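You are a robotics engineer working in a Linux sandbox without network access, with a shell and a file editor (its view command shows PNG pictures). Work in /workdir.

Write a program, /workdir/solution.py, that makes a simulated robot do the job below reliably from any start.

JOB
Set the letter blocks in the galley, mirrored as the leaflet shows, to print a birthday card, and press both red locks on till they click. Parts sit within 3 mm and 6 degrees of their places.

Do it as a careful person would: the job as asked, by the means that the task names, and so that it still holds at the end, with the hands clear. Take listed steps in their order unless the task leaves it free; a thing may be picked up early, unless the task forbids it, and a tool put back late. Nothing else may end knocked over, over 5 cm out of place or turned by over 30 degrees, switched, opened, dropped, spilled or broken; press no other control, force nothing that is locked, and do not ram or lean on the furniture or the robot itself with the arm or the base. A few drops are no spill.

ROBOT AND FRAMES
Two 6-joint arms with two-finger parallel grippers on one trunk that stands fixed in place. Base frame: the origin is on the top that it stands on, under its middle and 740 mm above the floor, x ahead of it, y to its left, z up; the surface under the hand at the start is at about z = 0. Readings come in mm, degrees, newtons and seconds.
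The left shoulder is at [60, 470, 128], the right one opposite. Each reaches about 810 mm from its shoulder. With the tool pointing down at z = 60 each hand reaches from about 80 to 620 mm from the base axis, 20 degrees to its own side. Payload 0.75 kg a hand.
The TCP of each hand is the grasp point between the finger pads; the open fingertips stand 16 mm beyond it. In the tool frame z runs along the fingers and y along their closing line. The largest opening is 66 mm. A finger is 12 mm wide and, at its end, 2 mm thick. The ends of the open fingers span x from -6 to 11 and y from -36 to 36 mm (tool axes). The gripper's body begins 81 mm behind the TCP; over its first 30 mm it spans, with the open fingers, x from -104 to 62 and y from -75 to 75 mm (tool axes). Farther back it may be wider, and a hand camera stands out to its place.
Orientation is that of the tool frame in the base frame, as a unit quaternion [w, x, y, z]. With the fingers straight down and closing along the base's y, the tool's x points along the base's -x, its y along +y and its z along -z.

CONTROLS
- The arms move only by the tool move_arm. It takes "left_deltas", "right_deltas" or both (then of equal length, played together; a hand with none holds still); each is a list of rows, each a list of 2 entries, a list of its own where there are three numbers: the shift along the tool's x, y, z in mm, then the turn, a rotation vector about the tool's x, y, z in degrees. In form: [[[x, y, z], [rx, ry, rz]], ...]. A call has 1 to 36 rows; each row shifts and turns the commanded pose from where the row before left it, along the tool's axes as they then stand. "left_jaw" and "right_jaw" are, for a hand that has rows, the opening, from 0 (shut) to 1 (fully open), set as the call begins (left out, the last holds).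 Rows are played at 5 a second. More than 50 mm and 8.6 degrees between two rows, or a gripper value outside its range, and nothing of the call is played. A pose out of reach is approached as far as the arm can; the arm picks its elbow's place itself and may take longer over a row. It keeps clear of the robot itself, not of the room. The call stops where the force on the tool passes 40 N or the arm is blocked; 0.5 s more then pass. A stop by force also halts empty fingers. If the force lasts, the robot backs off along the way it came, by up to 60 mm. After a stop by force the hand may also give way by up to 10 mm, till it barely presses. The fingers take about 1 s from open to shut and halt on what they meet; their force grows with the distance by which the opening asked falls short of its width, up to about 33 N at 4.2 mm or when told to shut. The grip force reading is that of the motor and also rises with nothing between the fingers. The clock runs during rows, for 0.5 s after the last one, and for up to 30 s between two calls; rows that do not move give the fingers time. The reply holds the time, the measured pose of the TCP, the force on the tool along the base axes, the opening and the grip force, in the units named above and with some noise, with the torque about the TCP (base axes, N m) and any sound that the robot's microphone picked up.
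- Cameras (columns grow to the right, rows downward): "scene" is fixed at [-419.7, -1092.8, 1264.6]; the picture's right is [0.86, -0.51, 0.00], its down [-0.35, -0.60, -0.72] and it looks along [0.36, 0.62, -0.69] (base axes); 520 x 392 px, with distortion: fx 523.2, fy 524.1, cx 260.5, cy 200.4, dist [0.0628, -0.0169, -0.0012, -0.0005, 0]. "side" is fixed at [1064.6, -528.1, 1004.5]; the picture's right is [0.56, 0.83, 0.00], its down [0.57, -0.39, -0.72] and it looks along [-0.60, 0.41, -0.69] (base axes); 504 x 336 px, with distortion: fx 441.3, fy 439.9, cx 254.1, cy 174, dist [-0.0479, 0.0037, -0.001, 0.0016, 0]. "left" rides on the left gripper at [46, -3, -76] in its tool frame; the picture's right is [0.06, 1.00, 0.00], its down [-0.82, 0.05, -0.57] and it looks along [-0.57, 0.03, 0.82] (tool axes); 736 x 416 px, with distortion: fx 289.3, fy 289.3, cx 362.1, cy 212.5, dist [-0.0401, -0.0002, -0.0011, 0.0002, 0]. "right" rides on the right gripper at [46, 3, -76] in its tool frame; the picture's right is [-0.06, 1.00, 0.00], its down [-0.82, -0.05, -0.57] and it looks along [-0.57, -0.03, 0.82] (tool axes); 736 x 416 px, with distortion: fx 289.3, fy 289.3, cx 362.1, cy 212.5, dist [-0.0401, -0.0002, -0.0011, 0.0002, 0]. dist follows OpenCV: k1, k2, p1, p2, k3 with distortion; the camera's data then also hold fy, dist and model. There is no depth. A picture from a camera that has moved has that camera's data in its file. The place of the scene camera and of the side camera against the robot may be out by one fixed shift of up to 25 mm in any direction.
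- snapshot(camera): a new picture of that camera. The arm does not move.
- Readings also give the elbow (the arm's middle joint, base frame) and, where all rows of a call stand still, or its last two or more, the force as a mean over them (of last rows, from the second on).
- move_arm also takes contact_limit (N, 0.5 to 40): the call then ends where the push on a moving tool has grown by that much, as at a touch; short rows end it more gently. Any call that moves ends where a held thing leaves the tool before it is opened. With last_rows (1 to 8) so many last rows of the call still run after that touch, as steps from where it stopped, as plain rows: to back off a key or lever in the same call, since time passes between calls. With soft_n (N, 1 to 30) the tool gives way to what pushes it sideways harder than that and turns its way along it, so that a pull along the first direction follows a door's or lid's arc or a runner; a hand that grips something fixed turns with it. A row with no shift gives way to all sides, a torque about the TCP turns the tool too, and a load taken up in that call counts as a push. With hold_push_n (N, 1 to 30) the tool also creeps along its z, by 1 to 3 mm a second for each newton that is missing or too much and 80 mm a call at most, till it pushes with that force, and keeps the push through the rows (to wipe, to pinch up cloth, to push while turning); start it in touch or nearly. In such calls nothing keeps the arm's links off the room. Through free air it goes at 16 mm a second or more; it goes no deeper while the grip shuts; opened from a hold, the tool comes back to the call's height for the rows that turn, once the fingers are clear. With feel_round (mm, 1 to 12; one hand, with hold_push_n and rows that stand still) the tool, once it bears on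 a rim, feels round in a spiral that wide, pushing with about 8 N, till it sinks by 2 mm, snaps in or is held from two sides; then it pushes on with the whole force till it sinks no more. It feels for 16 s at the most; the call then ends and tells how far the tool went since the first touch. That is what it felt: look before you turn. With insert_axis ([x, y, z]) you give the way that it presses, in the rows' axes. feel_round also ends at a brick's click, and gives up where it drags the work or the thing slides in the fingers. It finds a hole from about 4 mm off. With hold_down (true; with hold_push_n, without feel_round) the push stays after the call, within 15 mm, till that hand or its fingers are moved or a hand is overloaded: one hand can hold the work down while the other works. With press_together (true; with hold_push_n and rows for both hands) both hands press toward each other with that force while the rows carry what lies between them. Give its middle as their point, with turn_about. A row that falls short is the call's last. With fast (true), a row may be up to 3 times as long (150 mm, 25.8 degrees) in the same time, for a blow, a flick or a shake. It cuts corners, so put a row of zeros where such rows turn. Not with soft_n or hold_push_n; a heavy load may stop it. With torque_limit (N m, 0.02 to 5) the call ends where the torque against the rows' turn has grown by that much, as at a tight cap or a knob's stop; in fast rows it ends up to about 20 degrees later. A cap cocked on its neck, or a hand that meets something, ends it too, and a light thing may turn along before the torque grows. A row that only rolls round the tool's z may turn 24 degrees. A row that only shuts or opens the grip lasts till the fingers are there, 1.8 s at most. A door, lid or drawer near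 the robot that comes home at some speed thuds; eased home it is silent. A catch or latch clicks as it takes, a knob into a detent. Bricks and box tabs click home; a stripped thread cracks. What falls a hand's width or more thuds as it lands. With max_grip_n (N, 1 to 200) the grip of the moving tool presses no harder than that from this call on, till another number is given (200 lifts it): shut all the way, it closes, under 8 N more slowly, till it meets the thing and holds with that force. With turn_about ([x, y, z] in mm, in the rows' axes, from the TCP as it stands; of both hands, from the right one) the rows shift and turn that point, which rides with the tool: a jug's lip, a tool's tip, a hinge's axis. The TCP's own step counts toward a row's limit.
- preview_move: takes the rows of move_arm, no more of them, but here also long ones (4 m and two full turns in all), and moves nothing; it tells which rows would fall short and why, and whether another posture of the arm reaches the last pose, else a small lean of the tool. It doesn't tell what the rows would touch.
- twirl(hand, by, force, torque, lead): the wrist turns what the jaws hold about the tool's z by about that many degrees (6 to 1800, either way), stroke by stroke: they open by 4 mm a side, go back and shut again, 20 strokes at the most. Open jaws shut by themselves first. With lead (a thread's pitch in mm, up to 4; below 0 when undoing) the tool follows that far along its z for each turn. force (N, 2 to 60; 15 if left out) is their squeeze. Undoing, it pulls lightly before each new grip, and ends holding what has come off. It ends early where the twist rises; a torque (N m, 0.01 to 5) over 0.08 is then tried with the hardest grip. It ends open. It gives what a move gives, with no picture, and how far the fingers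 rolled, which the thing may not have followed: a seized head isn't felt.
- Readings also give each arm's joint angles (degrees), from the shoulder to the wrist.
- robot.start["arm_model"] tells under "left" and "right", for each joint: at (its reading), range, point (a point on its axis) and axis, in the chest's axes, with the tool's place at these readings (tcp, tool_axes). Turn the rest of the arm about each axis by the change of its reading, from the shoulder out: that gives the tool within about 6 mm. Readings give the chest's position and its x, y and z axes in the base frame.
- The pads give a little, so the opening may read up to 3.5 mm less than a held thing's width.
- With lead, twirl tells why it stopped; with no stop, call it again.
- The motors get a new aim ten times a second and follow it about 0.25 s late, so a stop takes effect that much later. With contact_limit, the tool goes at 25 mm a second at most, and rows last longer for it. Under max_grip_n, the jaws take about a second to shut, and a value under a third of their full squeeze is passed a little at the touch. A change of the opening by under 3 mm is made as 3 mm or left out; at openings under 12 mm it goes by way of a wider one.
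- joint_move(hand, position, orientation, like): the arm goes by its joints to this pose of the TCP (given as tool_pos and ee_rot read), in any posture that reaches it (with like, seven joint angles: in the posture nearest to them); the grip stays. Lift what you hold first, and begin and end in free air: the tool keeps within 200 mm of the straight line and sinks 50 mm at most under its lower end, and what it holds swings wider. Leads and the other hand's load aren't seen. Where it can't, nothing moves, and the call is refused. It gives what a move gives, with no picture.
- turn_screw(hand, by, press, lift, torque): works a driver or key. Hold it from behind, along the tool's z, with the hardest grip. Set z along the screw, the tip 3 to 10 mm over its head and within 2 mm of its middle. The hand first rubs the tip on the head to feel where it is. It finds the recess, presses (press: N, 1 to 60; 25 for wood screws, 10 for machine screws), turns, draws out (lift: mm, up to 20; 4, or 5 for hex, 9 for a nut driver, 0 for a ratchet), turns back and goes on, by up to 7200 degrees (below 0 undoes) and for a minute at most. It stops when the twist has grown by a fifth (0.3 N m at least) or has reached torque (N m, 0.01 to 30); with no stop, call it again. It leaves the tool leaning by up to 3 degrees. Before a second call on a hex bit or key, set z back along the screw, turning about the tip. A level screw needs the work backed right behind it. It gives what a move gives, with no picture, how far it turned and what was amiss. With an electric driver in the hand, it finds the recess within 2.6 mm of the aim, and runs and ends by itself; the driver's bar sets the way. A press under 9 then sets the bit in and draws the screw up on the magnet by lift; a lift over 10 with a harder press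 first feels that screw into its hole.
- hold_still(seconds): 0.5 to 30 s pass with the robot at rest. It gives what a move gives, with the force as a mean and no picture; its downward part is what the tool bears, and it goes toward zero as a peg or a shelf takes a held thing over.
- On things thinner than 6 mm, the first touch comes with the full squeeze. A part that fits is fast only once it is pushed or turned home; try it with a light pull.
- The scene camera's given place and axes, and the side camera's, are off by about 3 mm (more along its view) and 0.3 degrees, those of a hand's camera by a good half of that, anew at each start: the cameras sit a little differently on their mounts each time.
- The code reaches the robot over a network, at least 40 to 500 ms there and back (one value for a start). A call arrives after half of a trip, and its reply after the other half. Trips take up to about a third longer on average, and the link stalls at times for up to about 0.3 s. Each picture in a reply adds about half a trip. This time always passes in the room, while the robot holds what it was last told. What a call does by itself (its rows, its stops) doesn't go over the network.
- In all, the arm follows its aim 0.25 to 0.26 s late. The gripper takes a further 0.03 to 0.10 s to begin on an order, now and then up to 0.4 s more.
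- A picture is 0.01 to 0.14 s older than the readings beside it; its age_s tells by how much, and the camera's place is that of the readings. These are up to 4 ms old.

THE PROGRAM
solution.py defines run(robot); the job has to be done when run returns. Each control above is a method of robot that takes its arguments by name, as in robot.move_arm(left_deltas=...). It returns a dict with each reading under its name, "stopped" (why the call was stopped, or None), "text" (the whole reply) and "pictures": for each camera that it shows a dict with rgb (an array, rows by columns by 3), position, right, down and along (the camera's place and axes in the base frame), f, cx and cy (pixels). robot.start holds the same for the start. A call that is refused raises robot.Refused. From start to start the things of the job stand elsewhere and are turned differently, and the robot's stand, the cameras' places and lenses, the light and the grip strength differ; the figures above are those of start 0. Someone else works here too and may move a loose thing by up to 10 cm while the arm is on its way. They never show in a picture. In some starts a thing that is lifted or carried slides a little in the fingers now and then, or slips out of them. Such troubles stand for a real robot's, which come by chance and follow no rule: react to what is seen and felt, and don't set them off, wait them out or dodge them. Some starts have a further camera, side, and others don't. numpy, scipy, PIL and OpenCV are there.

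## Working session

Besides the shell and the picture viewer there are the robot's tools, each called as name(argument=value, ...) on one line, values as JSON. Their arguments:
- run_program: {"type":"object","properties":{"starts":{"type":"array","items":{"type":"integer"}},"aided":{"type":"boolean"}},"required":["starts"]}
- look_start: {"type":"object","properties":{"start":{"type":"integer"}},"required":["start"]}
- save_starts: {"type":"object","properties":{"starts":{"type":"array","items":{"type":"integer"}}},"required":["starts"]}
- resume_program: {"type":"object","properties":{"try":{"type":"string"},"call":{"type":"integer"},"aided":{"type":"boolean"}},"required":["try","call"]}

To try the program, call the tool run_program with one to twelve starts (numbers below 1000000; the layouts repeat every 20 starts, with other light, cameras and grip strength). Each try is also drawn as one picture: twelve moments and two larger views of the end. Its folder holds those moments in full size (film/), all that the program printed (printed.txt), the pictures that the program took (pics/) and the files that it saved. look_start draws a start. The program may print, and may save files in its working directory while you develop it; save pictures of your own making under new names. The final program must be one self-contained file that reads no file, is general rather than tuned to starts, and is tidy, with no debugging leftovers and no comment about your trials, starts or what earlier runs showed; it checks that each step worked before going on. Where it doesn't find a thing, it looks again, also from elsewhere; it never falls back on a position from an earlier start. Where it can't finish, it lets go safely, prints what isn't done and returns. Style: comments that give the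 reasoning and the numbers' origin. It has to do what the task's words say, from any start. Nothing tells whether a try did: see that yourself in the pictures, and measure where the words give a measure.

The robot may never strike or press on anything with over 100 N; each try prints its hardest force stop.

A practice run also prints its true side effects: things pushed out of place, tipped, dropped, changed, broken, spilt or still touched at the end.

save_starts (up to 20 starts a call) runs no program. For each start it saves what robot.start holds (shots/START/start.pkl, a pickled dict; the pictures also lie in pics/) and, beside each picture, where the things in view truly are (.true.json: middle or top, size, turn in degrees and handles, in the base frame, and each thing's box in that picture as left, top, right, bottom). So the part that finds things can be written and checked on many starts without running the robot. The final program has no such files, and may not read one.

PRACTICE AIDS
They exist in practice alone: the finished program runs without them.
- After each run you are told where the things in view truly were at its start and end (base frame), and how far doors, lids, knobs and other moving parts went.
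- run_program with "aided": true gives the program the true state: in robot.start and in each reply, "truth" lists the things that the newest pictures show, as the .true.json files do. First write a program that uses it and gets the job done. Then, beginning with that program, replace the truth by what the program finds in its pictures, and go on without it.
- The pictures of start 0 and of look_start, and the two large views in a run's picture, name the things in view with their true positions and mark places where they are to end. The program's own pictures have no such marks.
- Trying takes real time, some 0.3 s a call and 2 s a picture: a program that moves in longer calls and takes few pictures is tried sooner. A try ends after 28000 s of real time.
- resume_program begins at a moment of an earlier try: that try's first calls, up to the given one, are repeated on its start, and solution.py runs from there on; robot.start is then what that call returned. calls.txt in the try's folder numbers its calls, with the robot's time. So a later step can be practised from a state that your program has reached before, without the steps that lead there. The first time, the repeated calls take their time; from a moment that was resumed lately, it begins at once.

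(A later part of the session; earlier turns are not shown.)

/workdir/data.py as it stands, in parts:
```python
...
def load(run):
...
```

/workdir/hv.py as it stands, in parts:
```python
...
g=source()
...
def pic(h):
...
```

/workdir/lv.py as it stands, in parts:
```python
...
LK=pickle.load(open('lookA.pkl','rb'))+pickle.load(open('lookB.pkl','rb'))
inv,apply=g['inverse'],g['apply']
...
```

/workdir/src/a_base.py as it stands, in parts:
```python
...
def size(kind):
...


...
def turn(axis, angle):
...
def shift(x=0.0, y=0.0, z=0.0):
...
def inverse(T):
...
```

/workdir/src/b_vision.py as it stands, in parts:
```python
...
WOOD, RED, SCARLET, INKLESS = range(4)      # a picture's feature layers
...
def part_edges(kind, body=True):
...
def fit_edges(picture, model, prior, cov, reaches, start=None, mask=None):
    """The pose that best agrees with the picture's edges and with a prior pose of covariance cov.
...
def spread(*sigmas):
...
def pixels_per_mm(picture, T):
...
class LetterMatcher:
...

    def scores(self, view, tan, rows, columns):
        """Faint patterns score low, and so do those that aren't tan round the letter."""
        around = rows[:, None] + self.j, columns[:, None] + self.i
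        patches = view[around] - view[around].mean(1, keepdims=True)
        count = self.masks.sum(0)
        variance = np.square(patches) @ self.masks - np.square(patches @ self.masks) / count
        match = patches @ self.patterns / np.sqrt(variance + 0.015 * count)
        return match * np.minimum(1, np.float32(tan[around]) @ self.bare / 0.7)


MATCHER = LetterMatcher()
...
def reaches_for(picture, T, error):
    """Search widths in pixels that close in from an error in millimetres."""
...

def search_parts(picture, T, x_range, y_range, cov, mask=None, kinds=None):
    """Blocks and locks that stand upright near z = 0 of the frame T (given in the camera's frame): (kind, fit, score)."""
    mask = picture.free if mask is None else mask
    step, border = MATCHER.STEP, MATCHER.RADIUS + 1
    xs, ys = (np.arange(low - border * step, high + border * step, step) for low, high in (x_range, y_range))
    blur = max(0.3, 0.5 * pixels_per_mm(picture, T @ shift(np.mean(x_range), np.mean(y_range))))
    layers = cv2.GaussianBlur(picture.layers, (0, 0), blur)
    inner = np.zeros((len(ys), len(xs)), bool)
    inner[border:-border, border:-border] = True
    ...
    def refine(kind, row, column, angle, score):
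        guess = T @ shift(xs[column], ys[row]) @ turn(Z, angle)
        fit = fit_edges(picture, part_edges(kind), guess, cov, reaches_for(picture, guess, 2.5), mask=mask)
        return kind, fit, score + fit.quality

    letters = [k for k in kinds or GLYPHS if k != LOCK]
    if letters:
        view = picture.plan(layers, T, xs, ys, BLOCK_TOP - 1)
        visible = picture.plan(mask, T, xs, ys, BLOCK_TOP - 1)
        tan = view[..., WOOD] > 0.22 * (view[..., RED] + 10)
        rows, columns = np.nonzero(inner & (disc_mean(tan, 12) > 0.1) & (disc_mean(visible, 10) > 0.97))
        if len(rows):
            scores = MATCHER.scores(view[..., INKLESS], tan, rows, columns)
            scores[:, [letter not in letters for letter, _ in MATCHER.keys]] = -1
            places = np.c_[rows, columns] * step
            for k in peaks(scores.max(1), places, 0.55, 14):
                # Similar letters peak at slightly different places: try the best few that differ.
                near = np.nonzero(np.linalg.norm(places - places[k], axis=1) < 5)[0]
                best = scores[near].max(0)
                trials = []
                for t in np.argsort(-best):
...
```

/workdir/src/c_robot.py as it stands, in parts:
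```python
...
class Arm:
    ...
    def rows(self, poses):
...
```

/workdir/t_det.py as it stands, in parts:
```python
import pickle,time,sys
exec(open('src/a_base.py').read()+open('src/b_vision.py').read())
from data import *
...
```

View /workdir/v/a.png

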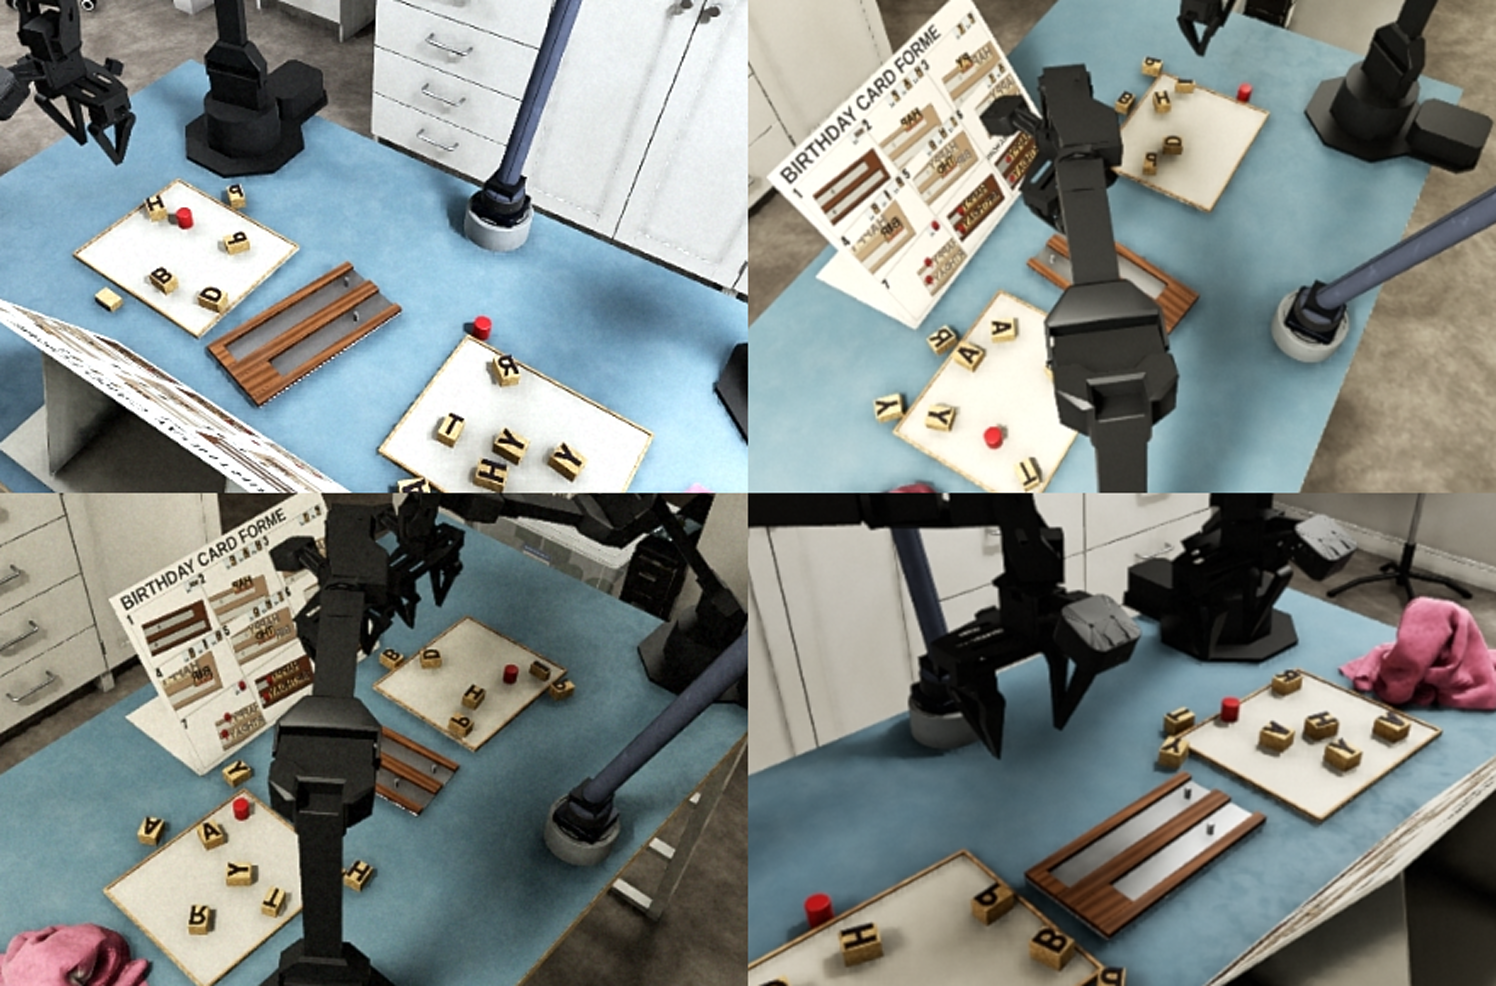

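```bash
cd /workdir; cat t_det.py; python3 - <<'E'
s=open('src/b_vision.py').read()
s=s.replace('''    def scores(self, view, tan, rows, columns):
        """Faint patterns score low, and so do those that aren't tan round the letter."""
        around = rows[:, None] + self.j, columns[:, None] + self.i
        patches = view[around] - view[around].mean(1, keepdims=True)
        count = self.masks.sum(0)
        variance = np.square(patches) @ self.masks - np.square(patches @ self.masks) / count
        match = patches @ self.patterns / np.sqrt(variance + 0.015 * count)
        return match * np.minimum(1, np.float32(tan[around]) @ self.bare / 0.7)
''','''    def scores(self, view, wood, rows, columns):
        """Faint patterns score low, and so do those that have no wood round the letter."""
        around = rows[:, None] + self.j, columns[:, None] + self.i
        patches = view[around] - view[around].mean(1, keepdims=True)
        count = self.masks.sum(0)
        variance = np.square(patches) @ self.masks - np.square(patches @ self.masks) / count
        match = patches @ self.patterns / np.sqrt(variance + 0.015 * count)
        return match * np.minimum(1, np.float32(wood[around]) @ self.bare / 0.7)
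''')
s=s.replace('''            scores = MATCHER.scores(view[..., INKLESS], tan, rows, columns)
''','''            # Where the lamp glares on a block, its wood is nearly white and its letter only a little darker.
            scores = np.maximum(MATCHER.scores(view[..., INKLESS], tan, rows, columns),
                                MATCHER.scores(view[..., RED] / 100, tan | (view[..., RED] > 200), rows, columns))
''')
s=s.replace('''        fit = fit_edges(picture, part_edges(kind), guess, cov, reaches_for(picture, guess, 2.5), mask=mask)
        return kind, fit, score + fit.quality
''','''        fit = fit_edges(picture, part_edges(kind), guess, cov, reaches_for(picture, guess, 2.5), mask=mask)
        if fit.quality < 0.8 and score > 0.7 and pixels_per_mm(picture, guess) > 1.7:
            askew = fit_askew(picture, kind, fit.T, mask)
            fit = askew if askew.quality > fit.quality + 0.15 else fit
        return kind, fit, score + fit.quality
''')
s=s.replace('''def search_parts(''','''def fit_askew(picture, kind, T, mask):
    """The best fit of a part that may lean on a rim or a rail, given where its top is."""
    top = shift(z=size(kind)[Z])
    guesses = [T @ top @ turn(Z, way) @ turn(X, 14) @ turn(Z, -way) @ inverse(top) for way in range(0, 360, 60)]
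    return max((fit_edges(picture, part_edges(kind), guess, spread(4, 4, 6, 8, 8, 6), reaches_for(picture, T, 3.5), mask=mask)
                for guess in guesses), key=lambda fit: fit.quality)


def search_parts(''')
open('src/b_vision.py','w').write(s)
E
cat > t_d3.py <<'E'
from lv import *
import time,collections
part=int(sys.argv[1]);st=collections.Counter();t0=time.time()
for h in LK[part::2]:
    if 100<h['n'] and h['args'][0][0]!=-50 and h['n']%3:continue
    p=pic(h);W=inv(h['cam'])@g['shift'](*h['centre']);close=h['args'][0][0]==-50
    R=g['search_parts'](p,W,*h['args'][:2],g['spread'](3,3,4,.6,.6,6))
    T=[t for t in h['truth'] or [] if 'galley' not in t['name']]
    for k,f,s in R:
        B=h['cam']@f.T;lf=h['args'][2]
        if B[0,3]>lf[0]+lf[1]*B[1,3]:continue
        t=min(T,key=lambda t:np.hypot(*(B[:2,3]-t['centre'][:2])));d=np.hypot(*(B[:2,3]-t['centre'][:2]))
        name='lock' if 'lock' in t['name'] else t['name'].split()[1].upper()
        ok=d<16 and name==k and (k=='lock' or abs((g['heading'](B)-t['yaw']+90)%180-90)<10)
        st[close,ok]+=1
        if not ok or g['tilt'](B)>4 or t['tilt']>4:print(h['run'],h['n'],close,k,B[:3,3].round(),'q %.2f m %.2f tilt %.0f'%(f.quality,s-f.quality,g['tilt'](B)),name,round(d),t['tilt'])
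    st[close,'old']+=len(h['seen'])
print(st,time.time()-t0)
E
python3 t_d3.py 0 > v/o0.txt & python3 t_d3.py 1 > v/o1.txt; wait; cat v/o0.txt v/o1.txt
```

```text
import pickle,time,sys
exec(open('src/a_base.py').read()+open('src/b_vision.py').read())
from data import *
np.set_printoptions(linewidth=200,suppress=True,precision=2)
ALL=pickle.load(open('all.pkl','rb'))
def mk(s):
    p=Picture(dict(s['cam'],rgb=rgb(s)));h=s['hand'];q=s['read'][h+'_ee_rot']
    p.tool=inverse(p.read)@pose(Rotation.from_quat([*q[1:],q[0]]),s['read'][h+'_tool_pos']);return p
OFF={}
for r in RUNS:
    for h in SHOULDERS:
        P=[mk(s) for s in ALL if s['run']==r and s['hand']==h and s['tag']=='survey']
        OFF[r,h]=finger_offset(P,P[0].tool)
TP=[];FP=[];t0=time.time();n=0
for s in ALL:
    if s['tag']=='galley' or s['run'] in RUNS[1:3]:continue
    p=mk(s);p.hide_fingers(p.tool@shift(*OFF[s['run'],s['hand']]),66,3);c=s['Tc'][:3,3];n+=1
    w=c[2]*1.1
    F=search_parts(p,inverse(s['Tc'])@shift(z=2.5),(max(c[0]-w,100),min(c[0]+w,480)),(c[1]-w,c[1]+w),spread(3,3,3,.5,.5,6))
    for k,f,sc in F:
        T=s['Tc']@f.T;t=min(s['truth'],key=lambda t:np.hypot(*(t['centre'][:2]-T[:2,3])));d=T[:3,3]-[*t['centre'][:2],t['foot_top_z'][0]]
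        name=LOCK if 'line' in t['name'] else t['name'].split()[1].upper();per=180 if k in 'HI' else 360;da=0 if k==LOCK else (heading(T)-t['yaw']+per/2)%per-per/2
        row=[sc,f.quality,*d,da,f.seen.mean(),c[2],np.degrees(np.arctan2(np.hypot(*(T[:2,3]-c[:2])),c[2]-25))]
        (TP if name==k and np.hypot(*d[:2])<15 and abs(da)<10 else FP).append((k,name,row,s['file']))
print(n,time.time()-t0,len(TP),len(FP))
for k in [*GLYPHS,LOCK]:
    A=np.array([t[2] for t in TP if t[0]==k])
    if len(A):print(k,len(A),'score',np.percentile(A[:,0],[0,10,50]),'q',np.percentile(A[:,1],[0,10,50]),'mean',A[:,2:6].mean(0),'sd',A[:,2:6].std(0))
for t in sorted(FP,key=lambda t:-t[2][0])[:14]:print(t[0],t[1],np.array(t[2]),t[3][8:])
013_start0 7 False Y [304. 249.   4.] q 0.99 m 0.94 tilt 0 lock 6 0
013_start0 7 False A [336. 329.   3.] q 0.99 m 0.93 tilt 1 lock 8 0
013_start0 7 False Y [401. 266.   3.] q 0.96 m 0.92 tilt 0 lock 7 0
013_start0 7 False H [261. 180.   6.] q 0.95 m 0.88 tilt 0 lock 5 0
013_start0 7 False T [261. 359.   5.] q 0.90 m 0.90 tilt 0 lock 7 0
013_start0 7 False R [460. 365.   3.] q 0.92 m 0.86 tilt 0 lock 3 0
013_start0 7 False I [380. 257.   7.] q 0.68 m 0.74 tilt 0 lock 16 0
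013_start0 13 False Y [399. 267.   4.] q 1.00 m 0.94 tilt 0 lock 5 0
013_start0 13 False R [463. 366.  -1.] q 0.95 m 0.87 tilt 0 lock 6 0
013_start0 19 False A [333. 162.   5.] q 1.00 m 0.95 tilt 0 lock 5 0
013_start0 19 False Y [401. 267.   3.] q 0.98 m 0.92 tilt 0 lock 7 0
013_start0 19 False A [336. 330.   3.] q 0.92 m 0.85 tilt 1 lock 8 0
013_start0 25 False A [336. 161.   3.] q 0.93 m 0.94 tilt 0 lock 8 0
013_start0 25 False T [264. 360.   3.] q 0.94 m 0.87 tilt 0 lock 11 0
013_start0 25 False H [264. 179.   3.] q 0.89 m 0.82 tilt 1 lock 7 0
013_start0 46 False B [ 300. -310.    3.] q 0.98 m 0.90 tilt 1 lock 2 0
013_start0 46 False P [ 390. -256.    2.] q 0.97 m 0.88 tilt 0 lock 4 0
013_start0 46 False D [ 347. -388.    3.] q 0.93 m 0.92 tilt 1 lock 3 0
013_start0 46 False H [ 288. -405.    6.] q 0.89 m 0.92 tilt 1 lock 2 0
013_start0 46 False I [ 401. -353.    2.] q 0.90 m 0.89 tilt 0 lock 5 0
013_start0 52 False P [ 387. -257.    3.] q 0.98 m 0.92 tilt 1 lock 2 0
013_start0 52 False I [ 398. -353.    3.] q 0.99 m 0.90 tilt 1 lock 3 0
013_start0 58 False P [ 291. -227.    3.] q 1.00 m 0.90 tilt 0 lock 3 0
013_start0 58 False B [ 299. -312.    5.] q 0.93 m 0.90 tilt 1 lock 3 0
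013_start0 58 False D [ 346. -392.    3.] q 0.92 m 0.86 tilt 1 lock 6 0
013_start0 58 False A [334. 161.   3.] q 0.87 m 0.72 tilt 0 lock 7 0
013_start0 58 False I [ 400. -357.    2.] q 0.76 m 0.82 tilt 0 lock 8 0
013_start0 58 False H [ 287. -408.    4.] q 0.75 m 0.72 tilt 1 lock 5 0
013_start0 85 True H [262. 178.   5.] q 1.00 m 0.85 tilt 0 lock 5 0
013_start0 114 True A [336. 328.   4.] q 0.96 m 0.88 tilt 0 lock 7 0
013_start0 148 True P [ 386. -256.    5.] q 0.99 m 0.92 tilt 0 lock 0 0
013_start0 197 True P [ 291. -223.    6.] q 0.99 m 0.92 tilt 1 lock 1 0
013_start0 227 True Y [303. 249.   4.] q 0.99 m 0.86 tilt 0 lock 5 0
013_start0 258 True B [ 298. -309.    5.] q 1.00 m 0.90 tilt 0 lock 1 0
013_start0 313 True I [ 399. -353.    5.] q 1.00 m 0.90 tilt 1 lock 3 0
013_start0 358 True B [200.  20.   6.] q 0.93 m 0.93 tilt 2 lock 3 0
013_start0 358 True I [217.  12.   7.] q 0.79 m 0.90 tilt 0 lock 3 0
013_start0 401 True B [195.  25.   6.] q 0.89 m 0.93 tilt 2 lock 3 0
013_start0 401 True I [212.  17.   7.] q 0.80 m 0.87 tilt 0 lock 3 0
013_start0 444 True B [189.  32.   7.] q 0.87 m 0.89 tilt 0 lock 3 0
013_start0 444 True I [206.  24.   7.] q 0.81 m 0.89 tilt 0 lock 3 0
013_start0 484 True B [191.  33.   7.] q 0.93 m 0.89 tilt 3 lock 3 0
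013_start0 484 True I [209.  24.   7.] q 0.83 m 0.89 tilt 1 lock 3 0
013_start0 538 True B [191.  33.   7.] q 0.82 m 0.93 tilt 3 lock 3 0
013_start0 538 True I [207.  26.   7.] q 0.83 m 0.87 tilt 1 lock 4 0
013_start0 584 True I [207.  25.   7.] q 0.81 m 0.89 tilt 1 lock 3 0
013_start0 584 True B [190.  33.   7.] q 0.79 m 0.90 tilt 0 lock 3 0
013_start0 632 True R [463. 366.  -2.] q 1.00 m 0.83 tilt 0 lock 6 0
013_start0 660 False A [334. 163.   4.] q 1.00 m 0.96 tilt 0 lock 7 0
013_start0 660 False R [224.  18.   4.] q 0.85 m 0.89 tilt 1 lock 3 0
013_start0 660 False T [260. 360.   5.] q 0.88 m 0.82 tilt 1 lock 10 0
013_start0 660 False I [207.  25.   4.] q 0.71 m 0.90 tilt 0 lock 4 0
013_start0 660 False Y [287. -80.   3.] q 0.67 m 0.89 tilt 0 lock 4 0
013_start0 666 False A [332. 163.   4.] q 1.00 m 0.93 tilt 1 lock 6 0
013_start0 666 False T [259. 360.   5.] q 0.87 m 0.66 tilt 1 lock 9 0
013_start0 672 False A [335. 161.   4.] q 0.96 m 0.93 tilt 0 lock 8 0
013_start0 672 False R [225.  16.   4.] q 0.68 m 0.85 tilt 0 lock 4 0
013_start0 678 False Y [399. 267.   3.] q 1.00 m 0.90 tilt 0 lock 7 0
013_start0 678 False A [332. 162.   4.] q 0.92 m 0.90 tilt 0 lock 5 0
013_start0 738 False Y [289. -77.   0.] q 0.73 m 0.90 tilt 1 lock 6 0
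013_start0 744 False Y [286. -78.   4.] q 0.74 m 0.90 tilt 1 lock 3 0
013_start0 750 False H [ 289. -404.    5.] q 0.86 m 0.87 tilt 1 lock 0 0
013_start0 756 False D [ 347. -387.    4.] q 0.99 m 0.92 tilt 1 lock 1 0
013_start2 7 False T [226. 333.   6.] q 1.00 m 0.96 tilt 0 lock 5 0
013_start2 7 False Y [305. 276.   3.] q 1.00 m 0.95 tilt 0 lock 7 0
013_start2 7 False Y [277. 217.   4.] q 0.99 m 0.92 tilt 0 lock 6 0
013_start2 7 False A [281. 372.   4.] q 0.95 m 0.91 tilt 1 lock 6 0
013_start2 19 False Y [304. 277.   3.] q 1.00 m 0.91 tilt 0 lock 7 0
013_start2 19 False R [332. 189.   5.] q 0.98 m 0.90 tilt 1 lock 6 0
013_start2 19 False A [280. 374.   3.] q 0.88 m 0.74 tilt 1 lock 7 0
013_start2 25 False R [335. 190.   3.] q 0.94 m 0.91 tilt 0 lock 10 0
013_start2 25 False H [178. 173.   5.] q 0.88 m 0.83 tilt 1 lock 7 0
013_start2 46 False D [ 197. -366.    5.] q 0.95 m 0.85 tilt 1 lock 7 0
013_start2 46 False B [ 341. -322.    5.] q 0.85 m 0.86 tilt 0 lock 9 0
013_start2 46 False P [ 238. -189.    3.] q 0.82 m 0.87 tilt 0 lock 8 0
013_start2 46 False I [ 358. -371.    1.] q 0.77 m 0.81 tilt 0 lock 11 0
013_start2 58 False P [ 335. -199.    4.] q 0.99 m 0.90 tilt 1 lock 7 0
013_start2 58 False B [ 341. -325.    3.] q 0.81 m 0.85 tilt 0 lock 8 0
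013_start2 58 False I [ 355. -375.    3.] q 0.93 m 0.57 tilt 1 lock 9 0
013_start2 64 False P [ 240. -192.    2.] q 1.00 m 0.79 tilt 0 lock 9 0
013_start2 64 False D [ 199. -369.    5.] q 0.94 m 0.80 tilt 0 lock 8 0
013_start2 64 False P [ 340. -200.    2.] q 0.85 m 0.89 tilt 0 lock 12 0
013_start2 81 True H [177. 173.   5.] q 0.94 m 0.91 tilt 0 lock 6 0
013_start2 109 True A [279. 371.   5.] q 0.97 m 0.87 tilt 0 lock 4 0
013_start2 136 True P [ 335. -197.    5.] q 0.92 m 0.90 tilt 0 lock 8 0
013_start2 162 True P [ 238. -189.    6.] q 0.86 m 0.88 tilt 0 lock 8 0
013_start2 187 True P [ 334. -198.    5.] q 0.81 m 0.91 tilt 0 lock 8 0
013_start2 221 True P [ 335. -197.    4.] q 0.79 m 0.89 tilt 1 lock 8 0
013_start2 252 True P [ 337. -195.    5.] q 0.98 m 0.88 tilt 1 lock 8 0
013_start2 297 True P [ 244. -277.    6.] q 0.89 m 0.89 tilt 0 lock 8 0
013_start2 322 True P [ 245. -276.    6.] q 0.89 m 0.91 tilt 0 lock 8 0
013_start2 356 True Y [276. 219.   5.] q 0.97 m 0.95 tilt 0 lock 6 0
013_start2 383 True B [ 340. -321.    6.] q 0.95 m 0.89 tilt 2 lock 8 0
013_start2 417 True I [ 356. -370.    5.] q 0.89 m 0.83 tilt 0 lock 9 0
013_start2 461 True I [ 361. -367.    5.] q 0.93 m 0.87 tilt 0 lock 8 0
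013_start2 495 True R [331. 191.   5.] q 0.99 m 0.86 tilt 0 lock 6 0
013_start2 549 True T [225. 333.   4.] q 0.97 m 0.87 tilt 0 lock 5 0
013_start2 615 False P [230.  39.   2.] q 0.84 m 0.93 tilt 2 lock 9 0
013_start2 615 False T [236. -23.   4.] q 0.78 m 0.90 tilt 0 lock 7 0
013_start2 615 False H [279.  24.   3.] q 0.77 m 0.88 tilt 1 lock 8 0
013_start2 615 False A [254.  32.   3.] q 0.72 m 0.89 tilt 1 lock 8 0
013_start2 615 False P [207.  47.   3.] q 0.69 m 0.89 tilt 1 lock 7 0
013_start2 621 False A [350. 438.   1.] q 0.99 m 0.79 tilt 1 lock 6 0
013_start2 627 False Y [307. 276.   3.] q 0.99 m 0.93 tilt 0 lock 9 0
013_start2 627 False Y [184.  50.   2.] q 0.66 m 0.91 tilt 0 lock 9 0
013_start2 633 False Y [303. 276.   4.] q 1.00 m 0.94 tilt 0 lock 6 0
013_start2 633 False A [349. 438.   0.] q 0.99 m 0.89 tilt 1 lock 5 0
013_start2 699 False D [ 200. -365.    4.] q 0.94 m 0.86 tilt 1 lock 8 0
013_start2 705 False D [ 201. -366.    2.] q 0.86 m 0.87 tilt 0 lock 9 0
013_start2 711 False D [ 199. -367.    4.] q 0.94 m 0.80 tilt 1 lock 7 0
013_start2 711 False I [279. -31.  -1.] q 0.70 m 0.86 tilt 1 lock 11 0
013_start2 711 False B [298. -36.  -4.] q 0.68 m 0.86 tilt 2 lock 13 0
013_start7 7 False T [235. 328.   5.] q 1.00 m 0.92 tilt 0 lock 14 0
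013_start7 7 False A [243. 259.   5.] q 1.00 m 0.90 tilt 0 lock 12 0
013_start7 7 False Y [267. 179.   3.] q 0.84 m 0.92 tilt 0 lock 11 0
013_start7 13 False A [390. 212.   3.] q 0.99 m 0.93 tilt 0 lock 14 0
013_start7 13 False H [447. 206.  -1.] q 0.98 m 0.87 tilt 1 lock 15 0
013_start7 19 False Y [332. 196.   4.] q 1.00 m 0.91 tilt 1 lock 12 0
013_start7 19 False A [393. 213.   4.] q 0.99 m 0.91 tilt 0 lock 14 0
013_start7 19 False lock [312. 373.   2.] q 1.00 m 0.84 tilt 0 lock 17 0
013_start7 19 False H [448. 206.   1.] q 0.95 m 0.84 tilt 0 lock 14 0
013_start7 19 False R [313. 305.   4.] q 0.96 m 0.81 tilt 0 lock 14 0
013_start7 25 False Y [269. 181.   3.] q 1.00 m 0.95 tilt 0 lock 10 0
013_start7 25 False Y [336. 196.   3.] q 0.97 m 0.92 tilt 0 lock 11 0
013_start7 46 False I [ 351. -248.    4.] q 0.97 m 0.91 tilt 1 lock 9 0
013_start7 46 False P [ 415. -342.    2.] q 0.97 m 0.87 tilt 0 lock 11 0
013_start7 46 False H [ 292. -390.    5.] q 0.93 m 0.86 tilt 1 lock 7 0
013_start7 46 False D [ 355. -355.    4.] q 0.82 m 0.91 tilt 0 lock 8 0
013_start7 52 False P [ 412. -342.    3.] q 0.91 m 0.91 tilt 1 lock 9 0
013_start7 52 False B [ 385. -188.    3.] q 0.93 m 0.87 tilt 1 lock 10 0
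013_start7 58 False P [ 324. -210.    3.] q 0.94 m 0.92 tilt 1 lock 6 0
013_start7 58 False B [ 386. -190.    4.] q 0.93 m 0.91 tilt 1 lock 8 0
013_start7 58 False H [ 291. -392.    4.] q 0.92 m 0.77 tilt 1 lock 5 0
013_start7 58 False D [ 354. -357.    4.] q 0.79 m 0.88 tilt 1 lock 6 0
013_start7 58 False I [ 350. -251.    3.] q 0.81 m 0.85 tilt 0 lock 6 0
013_start7 64 False P [ 328. -210.    2.] q 0.93 m 0.87 tilt 0 lock 7 0
013_start7 79 True H [ 292. -390.    7.] q 1.00 m 0.85 tilt 1 lock 8 0
013_start7 122 True A [390. 212.   5.] q 0.98 m 0.92 tilt 0 lock 15 0
013_start7 149 True P [ 412. -342.    6.] q 0.89 m 0.93 tilt 0 lock 10 0
013_start7 188 True P [ 325. -208.    5.] q 1.00 m 0.92 tilt 0 lock 8 0
013_start7 188 True I [ 351. -249.    5.] q 1.00 m 0.87 tilt 0 lock 8 0
013_start7 230 True Y [331. 194.   4.] q 0.93 m 0.85 tilt 0 lock 12 0
013_start7 258 True B [ 386. -189.    6.] q 0.98 m 0.89 tilt 0 lock 9 0
013_start7 306 True B [ 388. -188.    6.] q 0.98 m 0.89 tilt 0 lock 9 0
013_start7 338 True I [ 351. -249.    5.] q 0.95 m 0.87 tilt 0 lock 8 0
013_start7 410 True I [ 356. -246.    6.] q 1.00 m 0.89 tilt 1 lock 9 0
013_start7 454 True B [358. -86.   7.] q 0.93 m 0.87 tilt 2 lock 9 0
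013_start7 454 True I [343. -76.   7.] q 0.82 m 0.88 tilt 0 lock 9 0
013_start7 516 True R [312. 302.   5.] q 1.00 m 0.84 tilt 0 lock 13 0
013_start7 540 True T [235. 327.   6.] q 1.00 m 0.91 tilt 0 lock 13 0
013_start7 569 True H [449. 206.  -0.] q 0.94 m 0.85 tilt 0 lock 14 0
013_start7 602 True D [ 356. -354.    7.] q 0.96 m 0.94 tilt 1 lock 9 0
013_start7 649 True A [243. 259.   5.] q 0.99 m 0.91 tilt 0 lock 12 0
013_start7 675 True Y [266. 180.   5.] q 1.00 m 0.93 tilt 0 lock 11 0
013_start9 7 False Y [280. 248.   2.] q 1.00 m 0.93 tilt 1 lock 5 0
013_start9 7 False A [284. 174.   3.] q 0.98 m 0.91 tilt 1 lock 6 0
013_start9 7 False H [196. 297.   7.] q 1.00 m 0.88 tilt 1 lock 3 0
013_start9 7 False R [296. 309.   3.] q 0.88 m 0.92 tilt 1 lock 4 0
013_start9 7 False Y [191. 142.   3.] q 0.99 m 0.78 tilt 0 lock 6 0
013_start9 7 False A [413. 206.   2.] q 0.90 m 0.87 tilt 0 lock 4 0
013_start9 7 False T [370. 263.   3.] q 0.81 m 0.92 tilt 1 lock 6 0
013_start9 13 False T [367. 262.   5.] q 1.00 m 0.95 tilt 0 lock 3 0
013_start9 13 False A [413. 206.   2.] q 1.00 m 0.86 tilt 1 lock 4 0
013_start9 19 False Y [277. 251.   5.] q 0.99 m 0.90 tilt 1 lock 3 0
013_start9 19 False A [283. 178.   6.] q 0.94 m 0.91 tilt 2 lock 4 0
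013_start9 19 False A [413. 208.   0.] q 0.98 m 0.82 tilt 1 lock 5 0
013_start9 19 False T [368. 265.   5.] q 0.88 m 0.90 tilt 1 lock 4 0
013_start9 19 False R [294. 312.   4.] q 0.93 m 0.82 tilt 1 lock 4 0
013_start9 25 False Y [192. 146.   4.] q 0.93 m 0.94 tilt 1 lock 5 0
013_start9 25 False A [286. 179.   2.] q 0.89 m 0.92 tilt 0 lock 7 0
013_start9 46 False P [ 249. -315.    5.] q 0.94 m 0.91 tilt 1 lock 9 0
013_start9 46 False H [ 251. -261.    6.] q 0.90 m 0.91 tilt 1 lock 9 0
013_start9 46 False P [ 262. -200.    3.] q 0.89 m 0.91 tilt 1 lock 9 0
013_start9 46 False D [ 353. -365.    4.] q 0.85 m 0.91 tilt 1 lock 11 0
013_start9 52 False B [ 407. -455.    2.] q 1.00 m 0.87 tilt 2 lock 11 0
013_start9 58 False D [ 352. -368.    3.] q 0.81 m 0.87 tilt 1 lock 10 0
013_start9 64 False Y [193. 149.   3.] q 0.85 m 0.91 tilt 0 lock 7 0
013_start9 85 True H [197. 296.   7.] q 0.92 m 0.88 tilt 1 lock 3 0
013_start9 110 True A [413. 207.   2.] q 0.99 m 0.81 tilt 1 lock 4 0
013_start9 146 True A [283. 177.   6.] q 0.94 m 0.91 tilt 1 lock 4 0
013_start9 187 True A [285. 172.   6.] q 0.99 m 0.95 tilt 0 lock 4 0
013_start9 222 True P [ 260. -201.    6.] q 0.98 m 0.93 tilt 0 lock 7 0
013_start9 248 True P [ 248. -314.    6.] q 1.00 m 0.89 tilt 1 lock 8 0
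013_start9 276 True Y [278. 250.   6.] q 1.00 m 0.92 tilt 0 lock 3 0
013_start9 308 True B [ 407. -455.    1.] q 1.00 m 0.84 tilt 1 lock 10 0
013_start9 342 True B [ 405. -457.    1.] q 1.00 m 0.83 tilt 1 lock 10 0
013_start9 369 True I [ 352. -411.    6.] q 0.99 m 0.86 tilt 0 lock 10 0
013_start9 369 True D [ 351. -364.    6.] q 0.99 m 0.81 tilt 1 lock 9 0
< truncated lines 218-222 >
...tart9 523 True A [416. 205.   2.] q 0.92 m 0.62 tilt 1 lock 3 0
013_start9 541 True T [373. 261.   9.] q 0.92 m 0.92 tilt 14 lock 5 13
013_start9 541 True A [416. 205.   2.] q 1.00 m 0.76 tilt 0 lock 3 0
013_start9 553 True T [374. 261.   9.] q 0.96 m 0.84 tilt 15 lock 6 13
013_start9 553 True A [416. 205.   2.] q 0.92 m 0.53 tilt 1 lock 3 0
013_start9 571 True T [373. 260.   9.] q 0.93 m 0.88 tilt 13 lock 6 13
013_start9 589 True T [373. 262.   9.] q 0.90 m 0.91 tilt 14 lock 6 13
013_start9 589 True A [416. 205.   2.] q 0.99 m 0.73 tilt 0 lock 3 0
Counter({(np.False_, False): 124, (np.False_, 'old'): 115, (True, False): 76, (True, 'old'): 68, (np.False_, True): 16, (True, True): 6}) 94.44813823699951
013_start0 10 False Y [303. 249.   4.] q 1.00 m 0.92 tilt 0 lock 5 0
013_start0 10 False A [335. 329.   4.] q 1.00 m 0.91 tilt 1 lock 7 0
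013_start0 10 False A [332. 161.   4.] q 0.95 m 0.93 tilt 0 lock 4 0
013_start0 10 False R [462. 365.   1.] q 0.90 m 0.87 tilt 0 lock 5 0
013_start0 16 False Y [400. 267.   4.] q 0.99 m 0.89 tilt 0 lock 6 0
013_start0 16 False R [463. 365.   0.] q 0.95 m 0.87 tilt 0 lock 6 0
013_start0 22 False A [334. 161.   3.] q 0.98 m 0.92 tilt 0 lock 6 0
013_start0 22 False Y [305. 250.   3.] q 0.98 m 0.90 tilt 0 lock 7 0
013_start0 22 False A [337. 330.   3.] q 0.91 m 0.90 tilt 0 lock 9 0
013_start0 22 False T [262. 358.   4.] q 0.93 m 0.84 tilt 0 lock 8 0
013_start0 22 False H [262. 179.   5.] q 0.89 m 0.86 tilt 1 lock 6 0
013_start0 28 False Y [306. 249.   3.] q 1.00 m 0.93 tilt 0 lock 8 0
013_start0 28 False A [335. 160.   4.] q 0.99 m 0.93 tilt 0 lock 7 0
013_start0 28 False A [339. 330.   3.] q 0.98 m 0.90 tilt 0 lock 10 0
013_start0 28 False H [263. 179.   5.] q 0.87 m 0.91 tilt 1 lock 6 0
013_start0 49 False H [ 288. -405.    6.] q 1.00 m 0.89 tilt 1 lock 2 0
013_start0 49 False D [ 346. -388.    4.] q 0.97 m 0.92 tilt 1 lock 2 0
013_start0 49 False P [ 389. -256.    2.] q 0.98 m 0.90 tilt 0 lock 3 0
013_start0 49 False I [ 399. -353.    3.] q 1.00 m 0.88 tilt 0 lock 4 0
013_start0 49 False B [ 299. -310.    6.] q 1.00 m 0.87 tilt 1 lock 1 0
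013_start0 49 False P [ 292. -224.    5.] q 0.96 m 0.90 tilt 1 lock 2 0
013_start0 55 False P [ 387. -259.    4.] q 0.97 m 0.90 tilt 1 lock 3 0
013_start0 55 False I [ 397. -355.    3.] q 0.81 m 0.76 tilt 0 lock 5 0
013_start0 61 False P [ 293. -227.    4.] q 0.97 m 0.88 tilt 0 lock 4 0
013_start0 61 False B [ 300. -313.    3.] q 0.90 m 0.89 tilt 1 lock 4 0
013_start0 61 False D [ 347. -392.    3.] q 0.86 m 0.90 tilt 1 lock 6 0
013_start0 61 False H [264. 181.   3.] q 0.82 m 0.83 tilt 1 lock 8 0
013_start0 67 False P [ 294. -225.    3.] q 0.95 m 0.88 tilt 1 lock 4 0
013_start0 67 False B [ 301. -311.    3.] q 0.96 m 0.87 tilt 1 lock 4 0
013_start0 87 True H [261. 178.   6.] q 0.90 m 0.92 tilt 0 lock 5 0
013_start0 116 True A [336. 328.   4.] q 0.86 m 0.91 tilt 0 lock 7 0
013_start0 150 True P [ 386. -256.    5.] q 0.96 m 0.90 tilt 0 lock 1 0
013_start0 199 True P [ 291. -223.    5.] q 0.98 m 0.93 tilt 0 lock 1 0
013_start0 229 True Y [303. 249.   4.] q 0.99 m 0.83 tilt 0 lock 5 0
013_start0 260 True B [ 299. -309.    5.] q 0.85 m 0.85 tilt 0 lock 1 0
013_start0 315 True I [ 398. -352.    5.] q 0.94 m 0.89 tilt 0 lock 2 0
013_start0 360 True B [200.  20.   5.] q 0.92 m 0.93 tilt 3 lock 4 0
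013_start0 360 True I [217.  12.   6.] q 0.75 m 0.85 tilt 0 lock 3 0
013_start0 403 True B [196.  24.   6.] q 0.90 m 0.92 tilt 3 lock 3 0
013_start0 403 True I [211.  17.   7.] q 0.73 m 0.88 tilt 0 lock 2 0
013_start0 446 True B [190.  32.   7.] q 0.79 m 0.89 tilt 3 lock 3 0
013_start0 446 True I [206.  25.   7.] q 0.77 m 0.87 tilt 0 lock 3 0
013_start0 486 True B [191.  33.   7.] q 0.90 m 0.89 tilt 3 lock 3 0
013_start0 486 True I [208.  24.   7.] q 0.78 m 0.87 tilt 0 lock 3 0
013_start0 540 True I [207.  26.   7.] q 0.74 m 0.85 tilt 0 lock 4 0
013_start0 540 True B [190.  34.   8.] q 0.67 m 0.90 tilt 0 lock 3 0
013_start0 586 True I [206.  25.   7.] q 0.74 m 0.87 tilt 0 lock 3 0
013_start0 586 True B [190.  33.   8.] q 0.66 m 0.93 tilt 0 lock 3 0
013_start0 634 True R [463. 366.  -2.] q 0.99 m 0.83 tilt 0 lock 6 0
013_start0 663 False A [336. 162.   4.] q 0.92 m 0.93 tilt 0 lock 9 0
013_start0 663 False H [196. -35.   6.] q 0.73 m 0.89 tilt 1 lock 3 0
013_start0 663 False B [191.  34.   6.] q 0.70 m 0.88 tilt 0 lock 4 0
013_start0 669 False Y [398. 269.   3.] q 0.99 m 0.90 tilt 1 lock 6 0
013_start0 675 False Y [401. 267.   3.] q 0.94 m 0.93 tilt 0 lock 8 0
013_start0 675 False T [259. 359.   6.] q 0.87 m 0.92 tilt 0 lock 8 0
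013_start0 675 False I [253. 344.   4.] q 0.73 m 0.80 tilt 0 lock 10 0
013_start0 681 False Y [398. 268.   5.] q 1.00 m 0.94 tilt 0 lock 6 0
013_start0 741 False A [337. 166.   3.] q 0.94 m 0.91 tilt 0 lock 12 0
013_start0 741 False H [198. -32.   1.] q 0.73 m 0.87 tilt 1 lock 6 0
013_start0 741 False R [226.  19.   4.] q 0.68 m 0.86 tilt 1 lock 6 0
013_start0 753 False H [ 289. -404.    6.] q 0.89 m 0.89 tilt 1 lock 0 0
013_start2 10 False Y [303. 275.   4.] q 1.00 m 0.91 tilt 0 lock 5 0
013_start2 10 False A [349. 438.   0.] q 0.99 m 0.91 tilt 1 lock 5 0
013_start2 10 False R [332. 188.   4.] q 0.92 m 0.89 tilt 1 lock 6 0
013_start2 16 False A [349. 437.   1.] q 0.99 m 0.57 tilt 1 lock 5 0
013_start2 22 False Y [278. 219.   3.] q 0.99 m 0.88 tilt 0 lock 8 0
013_start2 22 False R [334. 190.   3.] q 0.94 m 0.88 tilt 1 lock 8 0
013_start2 22 False T [226. 335.   3.] q 0.90 m 0.85 tilt 0 lock 7 0
013_start2 22 False A [281. 375.   2.] q 0.90 m 0.83 tilt 1 lock 9 0
013_start2 28 False Y [279. 218.   3.] q 1.00 m 0.95 tilt 0 lock 9 0
013_start2 28 False Y [306. 276.   4.] q 0.99 m 0.94 tilt 0 lock 8 0
013_start2 28 False T [228. 333.   4.] q 1.00 m 0.93 tilt 1 lock 7 0
013_start2 28 False R [335. 188.   3.] q 0.94 m 0.89 tilt 1 lock 9 0
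013_start2 28 False H [178. 172.   5.] q 0.88 m 0.89 tilt 1 lock 7 0
013_start2 49 False B [ 340. -322.    5.] q 0.99 m 0.87 tilt 1 lock 7 0
013_start2 49 False P [ 335. -197.    3.] q 0.82 m 0.90 tilt 0 lock 8 0
013_start2 49 False I [ 355. -371.    4.] q 0.86 m 0.80 tilt 0 lock 8 0
013_start2 55 False I [ 353. -374.    5.] q 0.78 m 0.66 tilt 0 lock 7 0
013_start2 61 False P [ 238. -193.    4.] q 1.00 m 0.87 tilt 0 lock 7 0
013_start2 61 False D [ 197. -369.    5.] q 0.98 m 0.78 tilt 1 lock 7 0
013_start2 67 False P [ 240. -190.    2.] q 0.85 m 0.90 tilt 0 lock 10 0
013_start2 67 False P [ 339. -197.    2.] q 0.84 m 0.89 tilt 0 lock 12 0
013_start2 67 False B [ 345. -323.    3.] q 0.82 m 0.86 tilt 0 lock 12 0
013_start2 67 False I [ 360. -373.    2.] q 0.75 m 0.77 tilt 0 lock 13 0
013_start2 83 True H [176. 174.   5.] q 0.85 m 0.89 tilt 0 lock 6 0
013_start2 111 True A [279. 371.   5.] q 0.96 m 0.85 tilt 0 lock 5 0
013_start2 138 True P [ 335. -197.    5.] q 0.81 m 0.88 tilt 1 lock 7 0
013_start2 164 True P [ 238. -189.    6.] q 0.74 m 0.87 tilt 1 lock 8 0
013_start2 189 True P [ 334. -198.    5.] q 0.76 m 0.89 tilt 1 lock 8 0
013_start2 219 True P [ 335. -197.    5.] q 0.79 m 0.92 tilt 1 lock 7 0
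013_start2 250 True P [ 337. -195.    5.] q 0.95 m 0.94 tilt 0 lock 8 0
013_start2 288 False B [ 342. -323.    3.] q 0.80 m 0.84 tilt 0 lock 9 0
013_start2 288 False I [ 356. -373.    3.] q 0.93 m 0.56 tilt 0 lock 9 0
013_start2 294 False P [ 245. -281.    2.] q 0.96 m 0.89 tilt 0 lock 8 0
013_start2 294 False D [ 198. -368.    4.] q 0.98 m 0.78 tilt 1 lock 8 0
013_start2 299 True P [ 244. -277.    5.] q 0.80 m 0.91 tilt 1 lock 8 0
013_start2 324 True P [ 245. -276.    5.] q 0.93 m 0.89 tilt 1 lock 8 0
013_start2 358 True Y [276. 219.   5.] q 0.97 m 0.92 tilt 0 lock 6 0
013_start2 385 True B [ 341. -321.    5.] q 0.93 m 0.94 tilt 1 lock 8 0
013_start2 419 True I [ 356. -370.    5.] q 0.83 m 0.86 tilt 0 lock 9 0
013_start2 463 True I [ 362. -367.    5.] q 0.81 m 0.84 tilt 1 lock 9 0
013_start2 497 True R [331. 191.   5.] q 0.93 m 0.81 tilt 0 lock 6 0
013_start2 551 True T [224. 334.   5.] q 0.93 m 0.91 tilt 0 lock 4 0
013_start2 618 False Y [304. 278.   3.] q 1.00 m 0.88 tilt 0 lock 7 0
013_start2 624 False Y [184.  53.   5.] q 0.87 m 0.89 tilt 1 lock 9 0
013_start2 624 False P [209.  47.   5.] q 0.71 m 0.93 tilt 0 lock 9 0
013_start2 624 False A [255.  33.   5.] q 0.70 m 0.90 tilt 0 lock 9 0
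013_start2 624 False H [280.  25.   6.] q 0.73 m 0.84 tilt 1 lock 8 0
013_start2 624 False P [231.  40.   5.] q 0.68 m 0.89 tilt 0 lock 9 0
013_start2 630 False Y [304. 277.   4.] q 0.98 m 0.94 tilt 0 lock 7 0
013_start2 714 False T [240. -17.  -3.] q 0.69 m 0.87 tilt 0 lock 13 0
013_start7 10 False R [312. 303.   4.] q 1.00 m 0.92 tilt 1 lock 14 0
013_start7 10 False Y [331. 194.   3.] q 0.97 m 0.92 tilt 0 lock 12 0
013_start7 16 False A [392. 213.   5.] q 1.00 m 0.93 tilt 1 lock 14 0
013_start7 16 False H [449. 207.  -1.] q 0.98 m 0.87 tilt 1 lock 14 0
013_start7 22 False lock [314. 374.   2.] q 1.00 m 0.93 tilt 0 lock 16 0
013_start7 22 False Y [267. 181.   4.] q 1.00 m 0.92 tilt 1 lock 11 0
013_start7 22 False Y [334. 196.   3.] q 0.99 m 0.92 tilt 0 lock 12 0
013_start7 22 False A [244. 261.   2.] q 0.96 m 0.86 tilt 0 lock 12 0
013_start7 22 False T [236. 330.   3.] q 0.98 m 0.83 tilt 0 lock 15 0
013_start7 22 False A [394. 213.   3.] q 0.88 m 0.91 tilt 0 lock 13 0
013_start7 22 False H [449. 206.   2.] q 0.93 m 0.85 tilt 0 lock 14 0
013_start7 28 False A [245. 259.   4.] q 1.00 m 0.92 tilt 1 lock 10 0
013_start7 28 False T [237. 328.   4.] q 0.99 m 0.92 tilt 0 lock 12 0
013_start7 28 False R [316. 303.   3.] q 0.96 m 0.90 tilt 1 lock 11 0
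013_start7 49 False D [ 354. -355.    6.] q 1.00 m 0.92 tilt 1 lock 8 0
013_start7 49 False P [ 413. -342.    2.] q 0.95 m 0.90 tilt 1 lock 10 0
013_start7 49 False I [ 350. -248.    3.] q 1.00 m 0.85 tilt 1 lock 9 0
013_start7 49 False H [ 291. -390.    8.] q 0.98 m 0.84 tilt 1 lock 7 0
013_start7 49 False P [ 324. -208.    4.] q 0.86 m 0.87 tilt 0 lock 8 0
013_start7 55 False B [ 384. -190.    6.] q 1.00 m 0.89 tilt 0 lock 8 0
013_start7 55 False P [ 411. -345.    3.] q 0.92 m 0.89 tilt 1 lock 7 0
013_start7 55 False D [ 352. -357.    4.] q 0.81 m 0.89 tilt 0 lock 6 0
013_start7 61 False Y [266. 182.   3.] q 0.90 m 0.91 tilt 1 lock 12 0
013_start7 61 False H [ 292. -392.    4.] q 0.95 m 0.80 tilt 0 lock 5 0
013_start7 61 False B [ 387. -190.    3.] q 0.79 m 0.86 tilt 0 lock 8 0
013_start7 67 False D [ 356. -356.    3.] q 0.85 m 0.91 tilt 0 lock 9 0
013_start7 67 False I [ 352. -249.    3.] q 0.91 m 0.85 tilt 0 lock 9 0
013_start7 67 False P [ 328. -208.    1.] q 0.86 m 0.89 tilt 0 lock 9 0
013_start7 67 False I [ 384. -190.    6.] q 0.77 m 0.66 tilt 0 lock 8 0
013_start7 81 True H [ 292. -390.    7.] q 0.87 m 0.89 tilt 0 lock 8 0
013_start7 124 True A [390. 212.   5.] q 0.94 m 0.91 tilt 0 lock 15 0
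013_start7 151 True P [ 412. -343.    6.] q 0.94 m 0.90 tilt 1 lock 9 0
013_start7 190 True P [ 325. -208.    5.] q 0.92 m 0.89 tilt 1 lock 8 0
013_start7 232 True Y [330. 194.   5.] q 0.98 m 0.85 tilt 0 lock 12 0
013_start7 260 True B [ 386. -189.    6.] q 0.98 m 0.87 tilt 0 lock 9 0
013_start7 308 True B [ 388. -188.    6.] q 0.88 m 0.86 tilt 0 lock 9 0
013_start7 340 True I [ 351. -248.    6.] q 0.91 m 0.83 tilt 0 lock 9 0
013_start7 412 True I [ 356. -245.    6.] q 1.00 m 0.87 tilt 0 lock 9 0
013_start7 456 True B [358. -86.   7.] q 0.83 m 0.92 tilt 3 lock 9 0
013_start7 456 True I [343. -76.   7.] q 0.79 m 0.82 tilt 0 lock 9 0
013_start7 518 True R [312. 302.   5.] q 0.92 m 0.81 tilt 0 lock 14 0
013_start7 542 True T [234. 327.   5.] q 0.97 m 0.90 tilt 0 lock 13 0
013_start7 571 True H [449. 205.  -1.] q 0.91 m 0.79 tilt 0 lock 13 0
013_start7 604 True D [ 355. -354.    7.] q 0.87 m 0.94 tilt 0 lock 9 0
013_start7 651 True A [242. 259.   5.] q 0.97 m 0.92 tilt 0 lock 12 0
013_start7 677 True Y [265. 180.   5.] q 0.96 m 0.96 tilt 0 lock 11 0
013_start9 10 False R [295. 308.   6.] q 1.00 m 0.92 tilt 0 lock 3 0
013_start9 10 False A [283. 174.   3.] q 0.95 m 0.85 tilt 0 lock 5 0
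013_start9 10 False T [368. 263.   4.] q 0.75 m 0.94 tilt 1 lock 5 0
013_start9 16 False T [367. 264.   5.] q 0.97 m 0.88 tilt 1 lock 3 0
013_start9 16 False A [413. 207.   1.] q 0.98 m 0.85 tilt 1 lock 4 0
013_start9 22 False Y [279. 252.   3.] q 1.00 m 0.93 tilt 0 lock 5 0
013_start9 22 False Y [191. 145.   6.] q 0.99 m 0.93 tilt 0 lock 4 0
013_start9 22 False A [284. 178.   4.] q 0.98 m 0.92 tilt 1 lock 5 0
013_start9 22 False R [297. 313.   2.] q 0.97 m 0.85 tilt 1 lock 6 0
013_start9 22 False H [197. 300.   4.] q 0.99 m 0.83 tilt 1 lock 3 0
013_start9 22 False A [413. 208.   2.] q 0.87 m 0.87 tilt 0 lock 4 0
013_start9 28 False A [286. 175.   2.] q 0.97 m 0.94 tilt 0 lock 7 0
013_start9 28 False Y [281. 250.   2.] q 0.98 m 0.93 tilt 0 lock 6 0
013_start9 28 False H [197. 298.   5.] q 1.00 m 0.87 tilt 1 lock 3 0
013_start9 28 False Y [192. 144.   3.] q 0.91 m 0.93 tilt 1 lock 6 0
013_start9 28 False R [299. 310.   2.] q 0.86 m 0.90 tilt 1 lock 7 0
013_start9 28 False T [371. 264.   3.] q 0.79 m 0.88 tilt 0 lock 7 0
013_start9 49 False D [ 352. -364.    5.] q 1.00 m 0.92 tilt 1 lock 10 0
013_start9 49 False I [ 352. -412.    4.] q 1.00 m 0.86 tilt 1 lock 10 0
013_start9 61 False P [ 261. -203.    3.] q 0.92 m 0.91 tilt 1 lock 8 0
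013_start9 61 False A [284. 181.   3.] q 0.92 m 0.90 tilt 0 lock 7 0
013_start9 61 False H [ 250. -263.    4.] q 0.92 m 0.89 tilt 1 lock 8 0
013_start9 61 False P [ 249. -317.    4.] q 0.86 m 0.87 tilt 1 lock 9 0
013_start9 67 False P [ 262. -201.    3.] q 0.92 m 0.90 tilt 1 lock 9 0
013_start9 67 False P [ 250. -316.    3.] q 0.93 m 0.89 tilt 1 lock 10 0
013_start9 67 False H [ 251. -262.    5.] q 0.90 m 0.89 tilt 1 lock 9 0
013_start9 67 False D [ 354. -365.    4.] q 0.78 m 0.89 tilt 0 lock 12 0
013_start9 87 True H [197. 296.   6.] q 0.81 m 0.84 tilt 0 lock 3 0
013_start9 112 True A [413. 207.   1.] q 0.91 m 0.85 tilt 0 lock 4 0
013_start9 148 True A [283. 177.   6.] q 0.83 m 0.90 tilt 1 lock 4 0
013_start9 189 True A [285. 172.   6.] q 0.97 m 0.91 tilt 0 lock 4 0
013_start9 224 True P [ 260. -201.    6.] q 0.98 m 0.94 tilt 0 lock 7 0
013_start9 250 True P [ 248. -314.    6.] q 0.96 m 0.85 tilt 1 lock 8 0
013_start9 278 True Y [278. 250.   6.] q 1.00 m 0.94 tilt 0 lock 3 0
013_start9 310 True B [ 406. -455.    1.] q 0.95 m 0.79 tilt 1 lock 10 0
013_start9 344 True B [ 405. -457.    1.] q 0.98 m 0.82 tilt 1 lock 10 0
013_start9 371 True I [ 352. -411.    6.] q 0.99 m 0.87 tilt 0 lock 10 0
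013_start9 412 True R [294. 309.   6.] q 0.80 m 0.81 tilt 0 lock 2 0
013_start9 450 True R [300. 308.   6.] q 0.87 m 0.76 tilt 1 lock 2 0
013_start9 479 True T [367. 263.   6.] q 0.81 m 0.94 tilt 1 lock 2 0
013_start9 479 True A [416. 206.   2.] q 0.96 m 0.59 tilt 0 lock 4 0
013_start9 532 True T [373. 261.   9.] q 0.90 m 0.92 tilt 13 lock 6 13
013_start9 562 True T [373. 261.   8.] q 0.91 m 0.90 tilt 14 lock 6 13
Counter({(np.False_, False): 132, (np.False_, 'old'): 128, (True, False): 68, (True, 'old'): 62, (np.False_, True): 18, (True, True): 6}) 95.17997908592224
```

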